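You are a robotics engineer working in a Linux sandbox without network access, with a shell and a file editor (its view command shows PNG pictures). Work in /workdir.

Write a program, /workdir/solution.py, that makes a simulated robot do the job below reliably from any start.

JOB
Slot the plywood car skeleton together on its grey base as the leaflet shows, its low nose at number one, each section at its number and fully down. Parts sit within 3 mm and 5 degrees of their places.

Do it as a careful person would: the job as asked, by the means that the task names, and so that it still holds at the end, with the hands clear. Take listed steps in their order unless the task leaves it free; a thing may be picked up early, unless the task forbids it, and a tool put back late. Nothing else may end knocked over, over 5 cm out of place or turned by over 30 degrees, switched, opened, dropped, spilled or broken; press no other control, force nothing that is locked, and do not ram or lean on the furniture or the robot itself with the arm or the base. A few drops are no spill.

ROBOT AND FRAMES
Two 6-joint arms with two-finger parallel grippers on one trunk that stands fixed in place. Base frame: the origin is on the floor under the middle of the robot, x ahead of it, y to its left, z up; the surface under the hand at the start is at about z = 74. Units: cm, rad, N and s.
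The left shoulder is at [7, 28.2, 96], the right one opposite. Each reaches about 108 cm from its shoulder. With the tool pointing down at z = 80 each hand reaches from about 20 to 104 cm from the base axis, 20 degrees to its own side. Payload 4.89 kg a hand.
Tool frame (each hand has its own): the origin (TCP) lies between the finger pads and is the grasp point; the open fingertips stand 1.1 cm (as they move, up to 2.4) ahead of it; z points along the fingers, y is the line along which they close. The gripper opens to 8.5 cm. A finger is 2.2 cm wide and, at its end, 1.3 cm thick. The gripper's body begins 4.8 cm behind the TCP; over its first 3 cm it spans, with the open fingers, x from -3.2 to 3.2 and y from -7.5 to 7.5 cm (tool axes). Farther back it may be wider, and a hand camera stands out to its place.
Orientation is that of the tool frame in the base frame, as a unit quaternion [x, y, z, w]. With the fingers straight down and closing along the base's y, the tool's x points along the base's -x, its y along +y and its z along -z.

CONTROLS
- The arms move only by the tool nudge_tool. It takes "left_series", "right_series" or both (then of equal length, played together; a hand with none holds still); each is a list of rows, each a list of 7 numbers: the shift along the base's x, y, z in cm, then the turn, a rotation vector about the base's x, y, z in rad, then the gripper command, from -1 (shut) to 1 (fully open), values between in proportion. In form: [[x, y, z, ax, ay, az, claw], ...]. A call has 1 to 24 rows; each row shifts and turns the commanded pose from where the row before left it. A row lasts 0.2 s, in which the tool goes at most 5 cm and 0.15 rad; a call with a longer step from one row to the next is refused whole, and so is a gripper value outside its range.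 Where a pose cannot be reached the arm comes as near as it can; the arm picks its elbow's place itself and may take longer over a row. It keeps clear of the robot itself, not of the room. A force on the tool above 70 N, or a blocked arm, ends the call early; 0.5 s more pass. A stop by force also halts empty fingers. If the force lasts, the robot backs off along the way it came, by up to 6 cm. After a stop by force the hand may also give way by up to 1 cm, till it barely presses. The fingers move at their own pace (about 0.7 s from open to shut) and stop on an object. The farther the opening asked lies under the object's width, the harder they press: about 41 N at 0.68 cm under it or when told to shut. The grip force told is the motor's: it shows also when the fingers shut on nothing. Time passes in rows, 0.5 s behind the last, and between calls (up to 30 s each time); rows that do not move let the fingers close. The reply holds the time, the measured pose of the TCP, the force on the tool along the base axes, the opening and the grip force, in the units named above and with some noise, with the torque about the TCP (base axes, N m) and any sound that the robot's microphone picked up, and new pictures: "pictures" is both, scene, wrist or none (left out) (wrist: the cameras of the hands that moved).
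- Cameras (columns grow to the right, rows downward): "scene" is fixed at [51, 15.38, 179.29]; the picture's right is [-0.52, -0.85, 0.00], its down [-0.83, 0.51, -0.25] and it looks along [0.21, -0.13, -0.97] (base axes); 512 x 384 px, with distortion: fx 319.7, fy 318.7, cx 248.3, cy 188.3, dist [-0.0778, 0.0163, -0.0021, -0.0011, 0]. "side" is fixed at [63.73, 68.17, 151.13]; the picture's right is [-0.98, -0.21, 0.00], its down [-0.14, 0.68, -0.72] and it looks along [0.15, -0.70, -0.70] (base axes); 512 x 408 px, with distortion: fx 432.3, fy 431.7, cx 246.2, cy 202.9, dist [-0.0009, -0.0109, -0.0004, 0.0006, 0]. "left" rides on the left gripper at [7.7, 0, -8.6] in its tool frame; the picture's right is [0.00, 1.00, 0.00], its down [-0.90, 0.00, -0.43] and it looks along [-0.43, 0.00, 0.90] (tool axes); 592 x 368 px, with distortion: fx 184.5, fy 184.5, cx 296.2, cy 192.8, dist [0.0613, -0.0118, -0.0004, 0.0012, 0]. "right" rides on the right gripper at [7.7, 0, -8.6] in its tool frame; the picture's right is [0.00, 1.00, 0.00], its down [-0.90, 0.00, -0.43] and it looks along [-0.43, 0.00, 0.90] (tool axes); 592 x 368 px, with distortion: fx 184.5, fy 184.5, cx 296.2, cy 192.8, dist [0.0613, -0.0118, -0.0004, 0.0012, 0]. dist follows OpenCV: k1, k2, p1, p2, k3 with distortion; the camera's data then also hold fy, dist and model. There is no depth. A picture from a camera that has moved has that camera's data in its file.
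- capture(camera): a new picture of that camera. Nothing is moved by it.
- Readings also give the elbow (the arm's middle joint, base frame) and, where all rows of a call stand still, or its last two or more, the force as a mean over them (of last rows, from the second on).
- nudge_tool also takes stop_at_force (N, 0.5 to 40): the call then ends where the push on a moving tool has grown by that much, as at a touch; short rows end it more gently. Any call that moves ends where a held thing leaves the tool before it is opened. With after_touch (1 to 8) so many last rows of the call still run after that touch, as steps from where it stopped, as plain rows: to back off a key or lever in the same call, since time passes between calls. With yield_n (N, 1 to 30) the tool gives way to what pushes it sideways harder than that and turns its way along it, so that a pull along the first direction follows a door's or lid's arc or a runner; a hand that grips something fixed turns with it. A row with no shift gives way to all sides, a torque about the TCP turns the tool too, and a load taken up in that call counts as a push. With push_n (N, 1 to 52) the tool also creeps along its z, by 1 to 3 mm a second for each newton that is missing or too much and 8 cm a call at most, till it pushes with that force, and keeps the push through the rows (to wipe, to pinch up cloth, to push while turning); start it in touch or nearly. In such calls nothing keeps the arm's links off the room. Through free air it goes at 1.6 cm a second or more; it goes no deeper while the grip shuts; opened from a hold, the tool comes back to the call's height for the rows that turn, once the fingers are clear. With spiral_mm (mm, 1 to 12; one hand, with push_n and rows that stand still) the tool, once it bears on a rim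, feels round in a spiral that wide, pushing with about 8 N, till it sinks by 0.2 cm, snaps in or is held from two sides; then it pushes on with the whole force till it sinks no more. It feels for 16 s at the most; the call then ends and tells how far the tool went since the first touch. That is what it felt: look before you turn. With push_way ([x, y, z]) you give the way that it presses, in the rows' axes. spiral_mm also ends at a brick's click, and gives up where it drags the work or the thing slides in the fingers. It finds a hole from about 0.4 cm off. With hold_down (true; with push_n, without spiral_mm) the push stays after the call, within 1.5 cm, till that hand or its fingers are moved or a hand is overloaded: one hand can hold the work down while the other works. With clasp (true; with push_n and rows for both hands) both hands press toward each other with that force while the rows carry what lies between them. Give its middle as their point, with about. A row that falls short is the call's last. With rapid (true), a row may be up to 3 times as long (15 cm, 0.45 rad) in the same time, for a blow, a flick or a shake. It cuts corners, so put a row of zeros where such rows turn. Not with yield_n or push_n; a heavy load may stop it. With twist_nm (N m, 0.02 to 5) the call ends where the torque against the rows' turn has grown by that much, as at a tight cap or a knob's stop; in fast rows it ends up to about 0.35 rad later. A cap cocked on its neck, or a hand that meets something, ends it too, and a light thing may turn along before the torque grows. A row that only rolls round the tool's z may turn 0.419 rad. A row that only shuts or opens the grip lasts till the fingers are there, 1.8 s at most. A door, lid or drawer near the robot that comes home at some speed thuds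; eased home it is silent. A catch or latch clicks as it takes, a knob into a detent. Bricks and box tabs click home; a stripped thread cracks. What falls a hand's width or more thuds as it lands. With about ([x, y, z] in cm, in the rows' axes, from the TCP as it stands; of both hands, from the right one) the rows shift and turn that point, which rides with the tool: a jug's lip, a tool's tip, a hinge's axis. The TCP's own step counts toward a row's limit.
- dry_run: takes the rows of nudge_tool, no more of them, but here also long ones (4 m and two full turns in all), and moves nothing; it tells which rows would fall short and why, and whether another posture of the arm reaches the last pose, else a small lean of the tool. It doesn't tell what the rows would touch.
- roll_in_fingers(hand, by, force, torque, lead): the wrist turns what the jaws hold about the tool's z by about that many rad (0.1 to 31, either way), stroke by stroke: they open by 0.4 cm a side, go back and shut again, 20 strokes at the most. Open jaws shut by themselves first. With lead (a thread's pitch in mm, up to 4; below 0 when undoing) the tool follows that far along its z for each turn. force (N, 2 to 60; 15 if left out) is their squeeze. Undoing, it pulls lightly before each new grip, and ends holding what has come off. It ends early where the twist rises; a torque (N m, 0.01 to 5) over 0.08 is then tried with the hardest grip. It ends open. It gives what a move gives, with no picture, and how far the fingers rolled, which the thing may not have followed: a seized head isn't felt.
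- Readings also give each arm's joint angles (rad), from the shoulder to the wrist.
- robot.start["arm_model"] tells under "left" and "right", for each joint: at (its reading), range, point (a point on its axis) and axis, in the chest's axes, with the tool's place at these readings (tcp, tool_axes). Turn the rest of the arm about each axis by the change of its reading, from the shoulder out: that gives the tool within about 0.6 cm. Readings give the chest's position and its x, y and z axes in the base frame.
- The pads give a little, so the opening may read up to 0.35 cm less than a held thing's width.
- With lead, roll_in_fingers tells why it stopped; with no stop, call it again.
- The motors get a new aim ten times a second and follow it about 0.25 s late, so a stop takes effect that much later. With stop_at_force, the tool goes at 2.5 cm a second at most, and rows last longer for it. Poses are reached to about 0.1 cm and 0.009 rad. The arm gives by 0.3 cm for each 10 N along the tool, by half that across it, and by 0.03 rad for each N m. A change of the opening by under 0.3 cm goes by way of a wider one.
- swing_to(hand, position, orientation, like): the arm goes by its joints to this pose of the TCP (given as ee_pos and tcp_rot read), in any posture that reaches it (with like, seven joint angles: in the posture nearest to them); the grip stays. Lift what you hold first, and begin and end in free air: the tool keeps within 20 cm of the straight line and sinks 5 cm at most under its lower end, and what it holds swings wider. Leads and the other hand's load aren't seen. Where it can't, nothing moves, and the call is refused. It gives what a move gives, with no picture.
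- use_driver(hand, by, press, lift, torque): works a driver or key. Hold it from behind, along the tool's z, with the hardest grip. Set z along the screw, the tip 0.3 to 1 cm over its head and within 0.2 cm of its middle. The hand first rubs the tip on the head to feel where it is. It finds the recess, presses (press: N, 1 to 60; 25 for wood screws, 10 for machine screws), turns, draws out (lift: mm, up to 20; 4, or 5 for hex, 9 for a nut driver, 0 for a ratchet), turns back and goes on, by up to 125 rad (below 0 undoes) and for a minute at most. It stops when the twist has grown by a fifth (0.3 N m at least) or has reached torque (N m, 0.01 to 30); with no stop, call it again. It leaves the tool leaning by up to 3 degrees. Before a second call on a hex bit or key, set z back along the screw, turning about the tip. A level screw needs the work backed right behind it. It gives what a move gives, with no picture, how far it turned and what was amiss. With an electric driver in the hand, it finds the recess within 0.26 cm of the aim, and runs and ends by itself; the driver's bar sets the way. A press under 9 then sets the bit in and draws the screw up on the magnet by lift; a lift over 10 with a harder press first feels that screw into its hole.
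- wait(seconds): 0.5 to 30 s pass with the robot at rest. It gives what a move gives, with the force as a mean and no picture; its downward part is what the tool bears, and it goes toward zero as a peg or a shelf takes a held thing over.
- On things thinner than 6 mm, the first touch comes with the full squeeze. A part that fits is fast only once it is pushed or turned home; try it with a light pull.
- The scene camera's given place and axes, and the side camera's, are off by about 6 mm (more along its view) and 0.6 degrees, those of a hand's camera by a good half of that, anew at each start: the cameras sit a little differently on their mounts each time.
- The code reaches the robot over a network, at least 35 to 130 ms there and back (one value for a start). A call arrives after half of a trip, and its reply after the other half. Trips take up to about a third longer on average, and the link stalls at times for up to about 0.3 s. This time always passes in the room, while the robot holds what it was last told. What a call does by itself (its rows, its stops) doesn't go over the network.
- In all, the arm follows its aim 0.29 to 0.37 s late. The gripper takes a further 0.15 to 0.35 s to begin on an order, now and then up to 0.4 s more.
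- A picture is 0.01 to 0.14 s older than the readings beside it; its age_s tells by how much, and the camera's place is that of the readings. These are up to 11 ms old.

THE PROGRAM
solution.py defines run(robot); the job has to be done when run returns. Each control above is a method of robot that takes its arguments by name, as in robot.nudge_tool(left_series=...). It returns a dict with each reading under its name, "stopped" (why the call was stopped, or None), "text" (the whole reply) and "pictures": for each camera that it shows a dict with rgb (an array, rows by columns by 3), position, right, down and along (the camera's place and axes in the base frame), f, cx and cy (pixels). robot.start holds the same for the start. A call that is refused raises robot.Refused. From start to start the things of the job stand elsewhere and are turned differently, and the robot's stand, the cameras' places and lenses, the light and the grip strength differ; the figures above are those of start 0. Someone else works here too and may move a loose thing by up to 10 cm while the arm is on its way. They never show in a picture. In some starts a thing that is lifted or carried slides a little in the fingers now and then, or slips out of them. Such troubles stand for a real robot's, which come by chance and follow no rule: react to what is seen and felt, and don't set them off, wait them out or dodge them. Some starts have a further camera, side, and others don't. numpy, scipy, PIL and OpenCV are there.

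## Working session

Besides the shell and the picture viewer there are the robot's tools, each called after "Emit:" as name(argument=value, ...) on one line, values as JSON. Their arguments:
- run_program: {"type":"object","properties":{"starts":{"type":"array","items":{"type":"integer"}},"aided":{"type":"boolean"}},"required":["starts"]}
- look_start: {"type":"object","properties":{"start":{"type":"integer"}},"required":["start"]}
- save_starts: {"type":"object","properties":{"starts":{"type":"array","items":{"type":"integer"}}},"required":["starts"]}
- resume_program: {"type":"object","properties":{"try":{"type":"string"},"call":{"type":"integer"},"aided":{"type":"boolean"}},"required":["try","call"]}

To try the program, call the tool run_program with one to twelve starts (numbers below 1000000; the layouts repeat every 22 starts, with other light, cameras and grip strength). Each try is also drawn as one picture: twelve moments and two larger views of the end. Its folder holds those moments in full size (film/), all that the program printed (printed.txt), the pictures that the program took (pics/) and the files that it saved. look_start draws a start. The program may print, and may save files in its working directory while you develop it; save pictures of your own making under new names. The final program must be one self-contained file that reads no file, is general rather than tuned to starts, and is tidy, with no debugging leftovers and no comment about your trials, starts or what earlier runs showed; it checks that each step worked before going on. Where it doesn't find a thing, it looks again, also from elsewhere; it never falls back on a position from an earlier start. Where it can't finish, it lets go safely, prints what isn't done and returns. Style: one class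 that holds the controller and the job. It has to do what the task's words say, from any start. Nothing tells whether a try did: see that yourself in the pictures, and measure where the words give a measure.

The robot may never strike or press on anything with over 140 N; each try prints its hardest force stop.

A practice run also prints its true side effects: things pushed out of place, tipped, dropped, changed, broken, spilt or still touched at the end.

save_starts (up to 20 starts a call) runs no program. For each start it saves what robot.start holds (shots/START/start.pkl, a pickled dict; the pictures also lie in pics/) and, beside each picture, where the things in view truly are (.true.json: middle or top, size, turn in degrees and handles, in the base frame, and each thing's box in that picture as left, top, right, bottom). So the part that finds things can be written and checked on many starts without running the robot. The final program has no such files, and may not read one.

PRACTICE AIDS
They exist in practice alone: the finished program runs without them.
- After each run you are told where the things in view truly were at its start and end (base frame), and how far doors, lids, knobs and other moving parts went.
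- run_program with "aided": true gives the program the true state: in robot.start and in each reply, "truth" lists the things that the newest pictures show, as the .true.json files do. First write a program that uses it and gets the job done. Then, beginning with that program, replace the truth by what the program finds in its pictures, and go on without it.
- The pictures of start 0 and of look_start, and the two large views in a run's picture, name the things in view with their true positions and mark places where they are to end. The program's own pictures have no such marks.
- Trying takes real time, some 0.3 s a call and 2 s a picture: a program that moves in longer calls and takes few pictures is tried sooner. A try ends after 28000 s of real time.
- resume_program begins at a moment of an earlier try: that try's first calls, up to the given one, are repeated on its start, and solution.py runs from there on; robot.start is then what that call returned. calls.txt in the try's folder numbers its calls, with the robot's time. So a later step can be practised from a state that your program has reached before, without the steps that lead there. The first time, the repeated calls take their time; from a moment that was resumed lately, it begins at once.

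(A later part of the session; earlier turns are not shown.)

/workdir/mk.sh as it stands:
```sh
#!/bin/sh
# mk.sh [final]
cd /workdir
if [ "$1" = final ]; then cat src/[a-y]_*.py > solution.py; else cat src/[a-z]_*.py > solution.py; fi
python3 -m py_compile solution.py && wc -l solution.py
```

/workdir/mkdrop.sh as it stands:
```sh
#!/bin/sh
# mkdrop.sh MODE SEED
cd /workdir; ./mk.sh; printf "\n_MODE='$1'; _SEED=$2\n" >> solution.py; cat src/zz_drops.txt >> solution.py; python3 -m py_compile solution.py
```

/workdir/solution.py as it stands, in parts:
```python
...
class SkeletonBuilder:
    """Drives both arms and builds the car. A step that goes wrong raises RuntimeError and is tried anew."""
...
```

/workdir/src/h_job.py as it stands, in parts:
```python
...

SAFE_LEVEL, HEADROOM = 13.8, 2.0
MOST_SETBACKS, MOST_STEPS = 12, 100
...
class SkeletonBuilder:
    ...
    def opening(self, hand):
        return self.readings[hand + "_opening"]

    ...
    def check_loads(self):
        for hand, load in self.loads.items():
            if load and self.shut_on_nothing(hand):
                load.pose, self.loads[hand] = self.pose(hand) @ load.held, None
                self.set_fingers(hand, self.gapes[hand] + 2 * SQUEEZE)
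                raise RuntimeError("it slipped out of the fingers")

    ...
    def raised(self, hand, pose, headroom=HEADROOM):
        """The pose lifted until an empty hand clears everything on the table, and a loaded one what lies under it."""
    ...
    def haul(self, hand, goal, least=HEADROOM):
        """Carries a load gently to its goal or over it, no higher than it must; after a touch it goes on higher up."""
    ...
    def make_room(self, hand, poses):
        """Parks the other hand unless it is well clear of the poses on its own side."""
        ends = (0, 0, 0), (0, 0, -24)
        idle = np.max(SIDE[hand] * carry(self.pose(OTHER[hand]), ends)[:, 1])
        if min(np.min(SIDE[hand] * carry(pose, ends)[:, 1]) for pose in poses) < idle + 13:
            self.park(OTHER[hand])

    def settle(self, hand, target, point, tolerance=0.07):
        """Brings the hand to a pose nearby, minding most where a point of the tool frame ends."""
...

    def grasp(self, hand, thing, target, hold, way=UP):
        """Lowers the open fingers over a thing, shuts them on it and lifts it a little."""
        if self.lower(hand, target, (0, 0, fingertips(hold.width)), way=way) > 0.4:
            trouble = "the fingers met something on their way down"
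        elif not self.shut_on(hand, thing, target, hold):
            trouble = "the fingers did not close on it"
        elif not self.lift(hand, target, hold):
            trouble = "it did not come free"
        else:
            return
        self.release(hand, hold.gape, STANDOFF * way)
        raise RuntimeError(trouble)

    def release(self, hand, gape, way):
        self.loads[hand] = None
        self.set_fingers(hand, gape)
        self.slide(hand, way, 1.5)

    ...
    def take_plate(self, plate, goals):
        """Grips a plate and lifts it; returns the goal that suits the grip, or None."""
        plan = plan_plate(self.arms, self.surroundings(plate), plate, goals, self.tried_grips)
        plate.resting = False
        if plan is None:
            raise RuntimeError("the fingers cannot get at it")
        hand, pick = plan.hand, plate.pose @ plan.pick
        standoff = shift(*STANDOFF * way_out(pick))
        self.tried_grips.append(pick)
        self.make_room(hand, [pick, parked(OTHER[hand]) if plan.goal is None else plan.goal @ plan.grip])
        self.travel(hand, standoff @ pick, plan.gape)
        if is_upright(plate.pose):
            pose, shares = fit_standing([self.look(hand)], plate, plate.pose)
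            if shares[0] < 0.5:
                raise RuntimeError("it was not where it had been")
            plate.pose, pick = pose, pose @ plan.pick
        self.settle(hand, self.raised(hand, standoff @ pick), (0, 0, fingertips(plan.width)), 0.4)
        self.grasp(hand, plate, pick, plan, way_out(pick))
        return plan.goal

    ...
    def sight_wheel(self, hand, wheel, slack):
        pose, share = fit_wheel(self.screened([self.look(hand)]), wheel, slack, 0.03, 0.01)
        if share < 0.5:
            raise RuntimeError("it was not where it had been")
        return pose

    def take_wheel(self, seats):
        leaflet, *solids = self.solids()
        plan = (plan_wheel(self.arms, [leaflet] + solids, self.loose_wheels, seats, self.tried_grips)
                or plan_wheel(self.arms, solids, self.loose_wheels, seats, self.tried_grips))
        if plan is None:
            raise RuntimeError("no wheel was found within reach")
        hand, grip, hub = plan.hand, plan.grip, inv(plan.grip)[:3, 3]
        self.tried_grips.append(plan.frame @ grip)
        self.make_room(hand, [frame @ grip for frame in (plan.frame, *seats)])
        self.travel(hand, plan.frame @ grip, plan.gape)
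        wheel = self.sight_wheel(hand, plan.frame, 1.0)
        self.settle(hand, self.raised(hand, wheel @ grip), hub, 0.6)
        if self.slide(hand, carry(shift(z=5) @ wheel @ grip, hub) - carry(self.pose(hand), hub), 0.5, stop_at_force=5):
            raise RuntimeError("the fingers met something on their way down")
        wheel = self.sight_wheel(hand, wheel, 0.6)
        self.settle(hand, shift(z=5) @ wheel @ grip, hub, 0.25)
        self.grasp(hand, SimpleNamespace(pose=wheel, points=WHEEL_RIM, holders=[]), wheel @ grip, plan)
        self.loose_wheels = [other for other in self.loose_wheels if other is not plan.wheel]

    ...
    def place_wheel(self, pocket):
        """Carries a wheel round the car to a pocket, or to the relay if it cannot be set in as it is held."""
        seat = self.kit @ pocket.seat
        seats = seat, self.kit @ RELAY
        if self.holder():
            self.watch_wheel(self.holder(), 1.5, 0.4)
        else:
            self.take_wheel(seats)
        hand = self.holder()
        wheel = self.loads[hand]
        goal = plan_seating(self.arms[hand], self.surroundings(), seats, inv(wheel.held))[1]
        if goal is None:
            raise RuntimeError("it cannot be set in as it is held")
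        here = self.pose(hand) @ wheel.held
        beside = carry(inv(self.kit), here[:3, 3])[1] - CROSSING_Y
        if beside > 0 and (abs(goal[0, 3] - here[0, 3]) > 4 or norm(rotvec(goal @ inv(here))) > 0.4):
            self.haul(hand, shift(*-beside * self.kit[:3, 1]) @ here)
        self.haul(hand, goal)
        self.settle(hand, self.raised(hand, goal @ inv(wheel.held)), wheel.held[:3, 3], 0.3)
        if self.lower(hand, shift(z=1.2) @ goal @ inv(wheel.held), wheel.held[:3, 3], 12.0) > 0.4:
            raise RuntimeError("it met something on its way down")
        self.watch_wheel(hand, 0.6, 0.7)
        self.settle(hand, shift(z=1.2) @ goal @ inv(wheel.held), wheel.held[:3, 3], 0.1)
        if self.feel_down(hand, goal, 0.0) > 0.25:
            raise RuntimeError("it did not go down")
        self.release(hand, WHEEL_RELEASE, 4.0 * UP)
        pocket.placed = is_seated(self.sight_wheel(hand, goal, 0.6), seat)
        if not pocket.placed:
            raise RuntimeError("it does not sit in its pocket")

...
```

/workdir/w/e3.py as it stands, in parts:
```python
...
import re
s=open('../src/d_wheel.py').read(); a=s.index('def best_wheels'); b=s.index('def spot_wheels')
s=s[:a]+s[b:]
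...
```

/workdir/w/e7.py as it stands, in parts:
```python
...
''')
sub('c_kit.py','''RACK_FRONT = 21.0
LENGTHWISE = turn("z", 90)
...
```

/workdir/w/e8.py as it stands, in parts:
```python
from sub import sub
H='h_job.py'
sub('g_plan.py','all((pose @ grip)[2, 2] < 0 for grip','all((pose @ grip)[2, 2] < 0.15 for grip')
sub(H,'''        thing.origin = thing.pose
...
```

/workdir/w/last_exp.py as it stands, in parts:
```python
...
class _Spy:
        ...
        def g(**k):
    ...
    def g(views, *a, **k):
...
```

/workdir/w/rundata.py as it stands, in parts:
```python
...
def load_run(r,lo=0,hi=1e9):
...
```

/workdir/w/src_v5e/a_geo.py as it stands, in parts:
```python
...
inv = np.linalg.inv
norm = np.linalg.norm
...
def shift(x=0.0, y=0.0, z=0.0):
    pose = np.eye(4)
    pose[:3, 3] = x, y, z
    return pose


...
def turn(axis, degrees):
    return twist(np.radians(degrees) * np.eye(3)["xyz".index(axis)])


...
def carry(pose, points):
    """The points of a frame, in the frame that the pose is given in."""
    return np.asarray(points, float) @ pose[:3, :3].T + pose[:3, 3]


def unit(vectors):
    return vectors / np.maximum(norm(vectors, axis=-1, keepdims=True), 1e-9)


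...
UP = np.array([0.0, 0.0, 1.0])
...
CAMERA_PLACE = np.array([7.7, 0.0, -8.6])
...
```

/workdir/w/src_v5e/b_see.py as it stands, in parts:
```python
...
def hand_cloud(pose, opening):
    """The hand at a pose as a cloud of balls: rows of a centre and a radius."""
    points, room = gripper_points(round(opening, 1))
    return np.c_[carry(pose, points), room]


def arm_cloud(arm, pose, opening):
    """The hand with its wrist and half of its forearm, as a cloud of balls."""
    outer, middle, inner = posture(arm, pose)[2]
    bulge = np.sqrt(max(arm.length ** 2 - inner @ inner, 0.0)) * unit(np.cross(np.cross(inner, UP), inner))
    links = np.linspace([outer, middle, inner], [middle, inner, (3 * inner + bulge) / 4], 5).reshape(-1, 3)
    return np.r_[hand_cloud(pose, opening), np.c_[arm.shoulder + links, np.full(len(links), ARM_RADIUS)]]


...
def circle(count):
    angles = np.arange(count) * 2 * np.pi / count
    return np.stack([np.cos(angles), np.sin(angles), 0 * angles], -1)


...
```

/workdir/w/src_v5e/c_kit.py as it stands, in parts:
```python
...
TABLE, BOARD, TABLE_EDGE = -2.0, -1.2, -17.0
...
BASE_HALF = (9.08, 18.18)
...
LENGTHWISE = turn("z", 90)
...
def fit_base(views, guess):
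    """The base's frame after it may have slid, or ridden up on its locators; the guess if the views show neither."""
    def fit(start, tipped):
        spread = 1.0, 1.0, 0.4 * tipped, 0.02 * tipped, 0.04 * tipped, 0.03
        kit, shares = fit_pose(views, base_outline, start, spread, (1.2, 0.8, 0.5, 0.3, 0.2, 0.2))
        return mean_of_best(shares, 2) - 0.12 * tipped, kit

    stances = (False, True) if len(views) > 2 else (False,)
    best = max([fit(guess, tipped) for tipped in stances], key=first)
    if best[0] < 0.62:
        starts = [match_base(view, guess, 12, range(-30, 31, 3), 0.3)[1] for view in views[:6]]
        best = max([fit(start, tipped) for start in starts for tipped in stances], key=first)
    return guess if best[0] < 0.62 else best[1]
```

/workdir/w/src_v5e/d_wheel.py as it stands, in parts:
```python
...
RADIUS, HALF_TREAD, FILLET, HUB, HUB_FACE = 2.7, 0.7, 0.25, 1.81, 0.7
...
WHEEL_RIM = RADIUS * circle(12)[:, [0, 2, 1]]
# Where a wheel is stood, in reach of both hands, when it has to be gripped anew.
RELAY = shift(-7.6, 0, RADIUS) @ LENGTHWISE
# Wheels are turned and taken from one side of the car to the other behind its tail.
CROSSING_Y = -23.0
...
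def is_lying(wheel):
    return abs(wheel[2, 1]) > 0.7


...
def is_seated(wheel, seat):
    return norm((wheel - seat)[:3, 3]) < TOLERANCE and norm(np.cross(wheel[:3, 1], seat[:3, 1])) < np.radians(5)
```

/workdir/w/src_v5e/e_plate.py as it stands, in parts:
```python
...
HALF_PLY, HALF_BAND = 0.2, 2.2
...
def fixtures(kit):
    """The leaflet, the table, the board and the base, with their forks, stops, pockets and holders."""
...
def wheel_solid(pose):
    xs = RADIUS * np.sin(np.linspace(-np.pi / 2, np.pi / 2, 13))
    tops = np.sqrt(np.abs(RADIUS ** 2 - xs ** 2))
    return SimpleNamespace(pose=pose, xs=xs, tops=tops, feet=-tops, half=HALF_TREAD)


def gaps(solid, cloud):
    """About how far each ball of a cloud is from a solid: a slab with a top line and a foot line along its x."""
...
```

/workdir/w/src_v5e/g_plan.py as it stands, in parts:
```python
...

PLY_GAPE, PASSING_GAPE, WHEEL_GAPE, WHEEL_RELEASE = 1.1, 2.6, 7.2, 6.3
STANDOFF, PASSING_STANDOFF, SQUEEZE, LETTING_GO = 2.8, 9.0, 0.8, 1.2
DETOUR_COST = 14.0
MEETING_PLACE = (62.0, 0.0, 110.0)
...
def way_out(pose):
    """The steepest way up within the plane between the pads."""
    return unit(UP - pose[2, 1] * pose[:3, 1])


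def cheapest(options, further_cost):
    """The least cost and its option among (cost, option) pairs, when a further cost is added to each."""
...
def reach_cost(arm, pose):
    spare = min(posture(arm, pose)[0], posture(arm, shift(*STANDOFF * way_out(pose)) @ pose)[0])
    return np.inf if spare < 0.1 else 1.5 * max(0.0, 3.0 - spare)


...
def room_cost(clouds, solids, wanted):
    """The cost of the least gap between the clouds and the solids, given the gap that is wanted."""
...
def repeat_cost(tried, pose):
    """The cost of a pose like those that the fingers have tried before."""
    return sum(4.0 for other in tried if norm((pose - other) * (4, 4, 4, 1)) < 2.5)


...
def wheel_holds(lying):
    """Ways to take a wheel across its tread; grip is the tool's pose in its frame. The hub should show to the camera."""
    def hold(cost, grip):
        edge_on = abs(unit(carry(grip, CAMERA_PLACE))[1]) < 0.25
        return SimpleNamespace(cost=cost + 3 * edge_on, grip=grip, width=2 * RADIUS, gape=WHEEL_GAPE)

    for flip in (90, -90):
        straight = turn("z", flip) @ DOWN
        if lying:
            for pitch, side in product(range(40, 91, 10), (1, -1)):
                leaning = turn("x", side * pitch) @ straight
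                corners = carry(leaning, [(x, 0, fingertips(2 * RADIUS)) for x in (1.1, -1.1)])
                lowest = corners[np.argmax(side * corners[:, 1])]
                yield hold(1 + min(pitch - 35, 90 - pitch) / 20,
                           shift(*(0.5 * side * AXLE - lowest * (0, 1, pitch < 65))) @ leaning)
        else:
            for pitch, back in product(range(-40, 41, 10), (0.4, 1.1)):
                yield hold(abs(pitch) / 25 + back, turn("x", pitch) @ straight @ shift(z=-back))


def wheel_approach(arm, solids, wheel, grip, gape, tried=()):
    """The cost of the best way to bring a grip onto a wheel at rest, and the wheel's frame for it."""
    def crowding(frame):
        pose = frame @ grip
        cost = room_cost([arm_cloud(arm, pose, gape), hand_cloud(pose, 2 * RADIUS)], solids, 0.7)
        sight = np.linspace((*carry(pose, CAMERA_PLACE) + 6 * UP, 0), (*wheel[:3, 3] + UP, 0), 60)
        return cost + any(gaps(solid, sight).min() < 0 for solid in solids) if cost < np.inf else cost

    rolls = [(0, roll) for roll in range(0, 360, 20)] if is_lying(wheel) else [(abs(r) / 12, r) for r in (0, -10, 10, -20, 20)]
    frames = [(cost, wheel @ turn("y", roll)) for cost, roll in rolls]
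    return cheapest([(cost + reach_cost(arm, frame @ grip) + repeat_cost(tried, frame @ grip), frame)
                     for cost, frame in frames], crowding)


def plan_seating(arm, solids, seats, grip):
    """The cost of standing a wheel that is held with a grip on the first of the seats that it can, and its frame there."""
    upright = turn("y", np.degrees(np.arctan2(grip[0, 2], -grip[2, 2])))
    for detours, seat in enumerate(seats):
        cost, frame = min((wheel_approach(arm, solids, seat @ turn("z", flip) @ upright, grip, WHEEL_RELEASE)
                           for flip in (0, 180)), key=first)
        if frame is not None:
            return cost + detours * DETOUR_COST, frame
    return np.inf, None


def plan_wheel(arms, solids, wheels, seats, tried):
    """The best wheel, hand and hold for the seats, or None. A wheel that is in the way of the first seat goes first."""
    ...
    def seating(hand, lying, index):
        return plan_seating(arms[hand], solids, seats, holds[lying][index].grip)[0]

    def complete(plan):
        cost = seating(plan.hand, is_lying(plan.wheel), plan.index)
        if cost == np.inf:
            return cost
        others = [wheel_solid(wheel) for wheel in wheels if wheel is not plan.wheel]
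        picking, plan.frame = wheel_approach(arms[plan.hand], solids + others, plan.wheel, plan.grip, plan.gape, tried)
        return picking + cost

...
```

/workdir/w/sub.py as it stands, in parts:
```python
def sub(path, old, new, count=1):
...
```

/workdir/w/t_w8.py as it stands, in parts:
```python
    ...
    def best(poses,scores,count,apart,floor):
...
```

```bash
cd /workdir/w && cat > ed1.py <<'E'
from sub import sub
sub('c_kit.py','''    return guess if best[0] < 0.62 else best[1]
''','''    moved = norm(carry(best[1] - guess, BASE_HALF[1] * circle(4)), axis=1).max()
    return best[1] if best[0] > 0.62 and moved > 0.12 else guess
''')
sub('c_kit.py','''after it may have slid, or ridden up on its locators; the guess if the views show neither.''','''after it may have slid, or ridden up on its locators; the guess unless the views show that.''')
sub('g_plan.py','''PLY_GAPE, PASSING_GAPE, WHEEL_GAPE, WHEEL_RELEASE = 1.1, 2.6, 7.2, 6.3
STANDOFF, PASSING_STANDOFF, SQUEEZE, LETTING_GO = 2.8, 9.0, 0.8, 1.2
''','''PLY_GAPE, PASSING_GAPE = 1.1, 2.6
STANDOFF, PASSING_STANDOFF = 2.8, 9.0
SQUEEZE, LETTING_GO, WHEEL_PLAY = 1.2, 1.2, 0.9
''')
sub('h_job.py','self.gapes[hand] + 2 * SQUEEZE)','self.gapes[hand] + SQUEEZE + 2 * HALF_PLY)')
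sub('g_plan.py','''    """Ways to take a wheel across its tread; grip is the tool's pose in its frame. The hub should show to the camera."""
    def hold(cost, grip):
        edge_on = abs(unit(carry(grip, CAMERA_PLACE))[1]) < 0.25
        return SimpleNamespace(cost=cost + 3 * edge_on, grip=grip, width=2 * RADIUS, gape=WHEEL_GAPE)
''','''    """Ways to take a wheel, across its tread or else by its faces; grip is the tool's pose in its frame.

    The hub should show to the camera. lean is how far a hold may be turned about the axle of a standing wheel.
    """
    def hold(cost, grip, width=2 * RADIUS, lean=20):
        edge_on = abs(unit(carry(grip, CAMERA_PLACE))[1]) < 0.25
        return SimpleNamespace(cost=cost + 3 * edge_on, grip=grip, width=width, gape=width + 2 * WHEEL_PLAY, lean=lean)
''')
sub('g_plan.py','''                yield hold(abs(pitch) / 25 + back, turn("x", pitch) @ straight @ shift(z=-back))
''','''                yield hold(abs(pitch) / 25 + back, turn("x", pitch) @ straight @ shift(z=-back))
            for back in (2.6, 3.4):
                yield hold(6 + back, turn("z", 90) @ straight @ shift(z=-back), 2 * HALF_TREAD, 70)
''')
sub('g_plan.py','''def wheel_approach(arm, solids, wheel, grip, gape, tried=()):
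    """The cost of the best way to bring a grip onto a wheel at rest, and the wheel's frame for it."""
    def crowding(frame):
        pose = frame @ grip
        cost = room_cost([arm_cloud(arm, pose, gape), hand_cloud(pose, 2 * RADIUS)], solids, 0.7)
''','''def wheel_approach(arm, solids, wheel, hold, tried=()):
    """The cost of the best way to bring a hold onto a wheel at rest, and the wheel's frame for it."""
    def crowding(frame):
        pose = frame @ hold.grip
        cost = room_cost([arm_cloud(arm, pose, hold.gape), hand_cloud(pose, hold.width)], solids, 0.7)
''')
sub('g_plan.py','''    rolls = [(0, roll) for roll in range(0, 360, 20)] if is_lying(wheel) else [(abs(r) / 12, r) for r in (0, -10, 10, -20, 20)]
    frames = [(cost, wheel @ turn("y", roll)) for cost, roll in rolls]
    return cheapest([(cost + reach_cost(arm, frame @ grip) + repeat_cost(tried, frame @ grip), frame)
                     for cost, frame in frames], crowding)


def plan_seating(arm, solids, seats, grip):
''','''    if is_lying(wheel):
        frames = [(0, wheel @ turn("y", roll)) for roll in range(0, 360, 20)]
    else:
        frames = [(abs(roll) / 12, wheel @ turn("y", roll)) for roll in range(-hold.lean, hold.lean + 1, 10)]
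    return cheapest([(cost + reach_cost(arm, frame @ hold.grip) + repeat_cost(tried, frame @ hold.grip), frame)
                     for cost, frame in frames], crowding)


def plan_seating(arm, solids, seats, grip, width):
''')
sub('g_plan.py','''    for detours, seat in enumerate(seats):
        cost, frame = min((wheel_approach(arm, solids, seat @ turn("z", flip) @ upright, grip, WHEEL_RELEASE)
                           for flip in (0, 180)), key=first)
        if frame is not None:
            return cost + detours * DETOUR_COST, frame
''','''    hold = SimpleNamespace(grip=grip, width=width, gape=width + WHEEL_PLAY, lean=20)
    for index, seat in enumerate(seats):
        cost, frame = min((wheel_approach(arm, solids, seat @ turn("z", flip) @ upright, hold) for flip in (0, 180)), key=first)
        if frame is not None:
            return cost + (index > 0) * DETOUR_COST + 2 * index, frame
''')
sub('g_plan.py','''        return plan_seating(arms[hand], solids, seats, holds[lying][index].grip)[0]
''','''        return plan_seating(arms[hand], solids, seats, holds[lying][index].grip, holds[lying][index].width)[0]
''')
sub('g_plan.py','plan.wheel, plan.grip, plan.gape, tried)','plan.wheel, plan, tried)')
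sub('d_wheel.py','''# Where a wheel is stood, in reach of both hands, when it has to be gripped anew.
RELAY = shift(-7.6, 0, RADIUS) @ LENGTHWISE
''','''# Where a wheel is stood when it has to be gripped anew. The first place is in reach of both hands.
RELAYS = [shift(x, y, z + RADIUS) @ LENGTHWISE for x, y, z in ((-7.6, 0, 0), (7, -25, BOARD), (15, -25, BOARD))]
''')
sub('h_job.py','''        self.make_room(hand, [frame @ grip for frame in (plan.frame, *seats)])
''','''        self.make_room(hand, [frame @ grip for frame in (plan.frame, *seats[:2])])
''')
sub('h_job.py','''holders=[]), wheel @ grip, plan)
''','''holders=[]), wheel @ grip, plan)
''')
sub('h_job.py','''        """Carries a wheel round the car to a pocket, or to the relay if it cannot be set in as it is held."""
        seat = self.kit @ pocket.seat
        seats = seat, self.kit @ RELAY
''','''        """Carries a wheel low round the car to a pocket, or to a relay if it cannot be set in as it is held."""
        seats = self.kit @ [pocket.seat, *RELAYS]
''')
sub('h_job.py','seats, inv(wheel.held))[1]','seats, inv(wheel.held), self.opening(hand))[1]')
sub('h_job.py','''@ here)
        self.haul(hand, goal)
        self.settle(hand, self.raised(hand, goal @ inv(wheel.held)), wheel.held[:3, 3], 0.3)
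''','''@ here, WHEEL_HEADROOM)
        self.haul(hand, goal, WHEEL_HEADROOM)
        self.settle(hand, self.raised(hand, goal @ inv(wheel.held), WHEEL_HEADROOM), wheel.held[:3, 3], 0.3)
''')
sub('h_job.py','self.release(hand, WHEEL_RELEASE, 4.0 * UP)','self.release(hand, self.opening(hand) + WHEEL_PLAY, 4.0 * UP)')
sub('h_job.py','is_seated(self.sight_wheel(hand, goal, 0.6), seat)','is_seated(self.sight_wheel(hand, goal, 0.6), seats[0])')
sub('h_job.py','SAFE_LEVEL, HEADROOM = 13.8, 2.0','SAFE_LEVEL, HEADROOM, WHEEL_HEADROOM = 13.8, 2.0, 1.4')
# the way out between the pads serves every grasp
sub('h_job.py','''    def grasp(self, hand, thing, target, hold, way=UP):
        """Lowers the open fingers over a thing, shuts them on it and lifts it a little."""
''','''    def grasp(self, hand, thing, target, hold):
        """Lowers the open fingers over a thing, shuts them on it and lifts it a little."""
        way = way_out(target)
''')
sub('h_job.py','self.grasp(hand, plate, pick, plan, way_out(pick))','self.grasp(hand, plate, pick, plan)')
E
python3 ed1.py && sed -n 1,56p ../src/b_see.py && cat > t92.py <<'E'
from rundata import *
st=load_run('034_start92',0,0); kit=st.kit
solids=fixtures(kit)+[p for p in st.plates if p.resting]+[wheel_solid(kit@p.seat) for p in st.pockets if p.placed]
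seats=kit@[st.pockets[3].seat,*RELAYS]
t=time.time(); p=plan_wheel(st.arms,solids,st.loose,seats,[]); print(time.time()-t)
print(p.hand,p.width,inv(kit)@p.frame@p.grip); c,g=plan_seating(st.arms[p.hand],solids,seats,p.grip,p.width); print(c,inv(kit)@g@p.grip)
# which standing wheels beside the car can be taken
for x in (-3.6,-4.4,-5.2,-6.5,5.6,6.4,7.2,8.5):
    row=''
    for y in (-15,-4,4):
        for yaw in range(0,180,15):
            w=kit@shift(x,y,RADIUS)@turn('z',yaw)
            if min(gaps(s,np.c_[carry(w,WHEEL_RIM),np.full(12,.3)]).min() for s in solids[3:] if s.xs[-1]>2.2)<0: row+=' '; continue
            p=plan_wheel(st.arms,solids,[w],seats,[]); row+='.' if p is None else 'T' if p.width>3 else 'f'
        row+='|'
    print(f'{x:5}',row,flush=True)
E
time timeout 560 python3 t92.py
```

```text
def gripper_boxes(opening):
    """The hand as boxes in the tool frame, each as two opposite corners; the first ten are the fingers."""
    tip, pad = fingertips(opening), opening / 2
    knuckle = np.interp(opening, (2.0, 5.0), (-0.3, -2.2))
    finger = [((-1.1, pad, tip - 3.8), (1.1, pad + 0.7, tip)),
              ((-1.1, pad + 0.7, tip - 3.8), (1.1, pad + 1.3, tip - 0.6)),
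              ((-1.5, pad + 0.7, -4.8), (1.5, pad + 3.65, knuckle)),
              ((-2.0, pad + 0.7, -4.8), (2.0, pad + 3.65, knuckle - 1.5)),
              ((-2.0, 5.7, -7.7), (2.0, 7.5, -3.6))]
    body = [((-2.0, -5.7, -7.7), (2.0, 5.7, -4.8)), ((-5.0, -1.5, -13.0), (-2.7, 1.5, -7.2)),
            ((-4.2, -4.5, -17.0), (4.2, 4.5, -7.7)), ((5.4, -2.6, -12.0), (10.2, 2.6, -7.0)),
            ((-5.5, -5.5, -29.0), (5.5, 5.5, -17.0))]
    return np.concatenate([finger, np.multiply(finger, (1, -1, 1)), body])


@lru_cache
def gripper_points(opening):
    """Points that outline the hand, and the extra room that each should have."""
    points, room = [], []
    for index, box in enumerate(gripper_boxes(opening)):
        spacing, sides, extra = (0.45, 2, 0.0) if index < 10 else (1.6, 1, 0.5)
        grid = np.array(list(product(*(np.linspace(a, b, int(abs(b - a) / spacing) + 2) for a, b in box.T))))
        points.append(grid[np.isclose(grid[:, None], box).any(1).sum(1) >= sides])
        room += [extra] * len(points[-1])
    return np.concatenate(points), np.array(room)


def hand_cloud(pose, opening):
    """The hand at a pose as a cloud of balls: rows of a centre and a radius."""
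    points, room = gripper_points(round(opening, 1))
    return np.c_[carry(pose, points), room]


def arm_cloud(arm, pose, opening):
    """The hand with its wrist and half of its forearm, as a cloud of balls."""
    outer, middle, inner = posture(arm, pose)[2]
    bulge = np.sqrt(max(arm.length ** 2 - inner @ inner, 0.0)) * unit(np.cross(np.cross(inner, UP), inner))
    links = np.linspace([outer, middle, inner], [middle, inner, (3 * inner + bulge) / 4], 5).reshape(-1, 3)
    return np.r_[hand_cloud(pose, opening), np.c_[arm.shoulder + links, np.full(len(links), ARM_RADIUS)]]


def outline_cloud(thing, pose):
    return np.c_[carry(pose, thing.points), np.zeros(len(thing.points))]


def within_reach(arm, pose):
    """The pose, drawn toward the shoulder as far as the arm's reach demands."""
    inward = unit((arm.shoulder - pose[:3, 3]) * (1, 1, 0))
    drawn = (shift(*way * inward) @ pose for way in np.arange(0, 30, 0.1))
    return next((near for near in drawn if norm(posture(arm, near)[2][-1]) <= arm.length - 0.1), pose)


# ------------------------------------------------------------------ pictures

9.17658805847168
right 1.4 [[  0.347  -0.735   0.583  -6.76 ]
 [ -0.36   -0.678  -0.64  -12.864]
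 [  0.866   0.012  -0.5     4.036]
 [  0.      0.      0.      1.   ]]
18.0 [[ -0.   -1.    0.    7. ]
 [ -1.    0.    0.  -25. ]
 [ -0.    0.   -1.    4.1]
 [  0.    0.    0.    1. ]]
 -3.6      ..     |     ...    |     ...    |
 -4.4     f.T.    |    ..T..   |    .....   |
 -5.2    ffTTTTf  |ffff.TTT.fff|ffff......ff|
 -6.5 fffTTTTTTTTf|fffTTTTTTTff|fffTf..TTTff|
  5.6       ..    |     ...    |     ...    |
  6.4       ..f   |    .....   |    .....   |
real	9m20.019s
user	9m19.883s
sys	0m0.149s
```

```bash
cd /workdir && ./mkdrop.sh B 7 && cat >> solution.py <<'E'
_wh = wheel_holds; _tw = SkeletonBuilder.take_wheel; _FACE = [False]; _FACED = []
def wheel_holds(lying):
    for h in _wh(lying):
        if _FACE[0] and h.width > 3: h.cost += 40
        yield h
def _take(b, seats):
    _FACE[0] = b.pockets[0].placed and b not in _FACED
    if _FACE[0]: _FACED.append(b); _DROP['the far rear wheel'] = 0
    _tw(b, seats)
SkeletonBuilder.take_wheel = _take
E
python3 -m py_compile solution.py && echo ok
```

```text
1966 solution.py
ok
```

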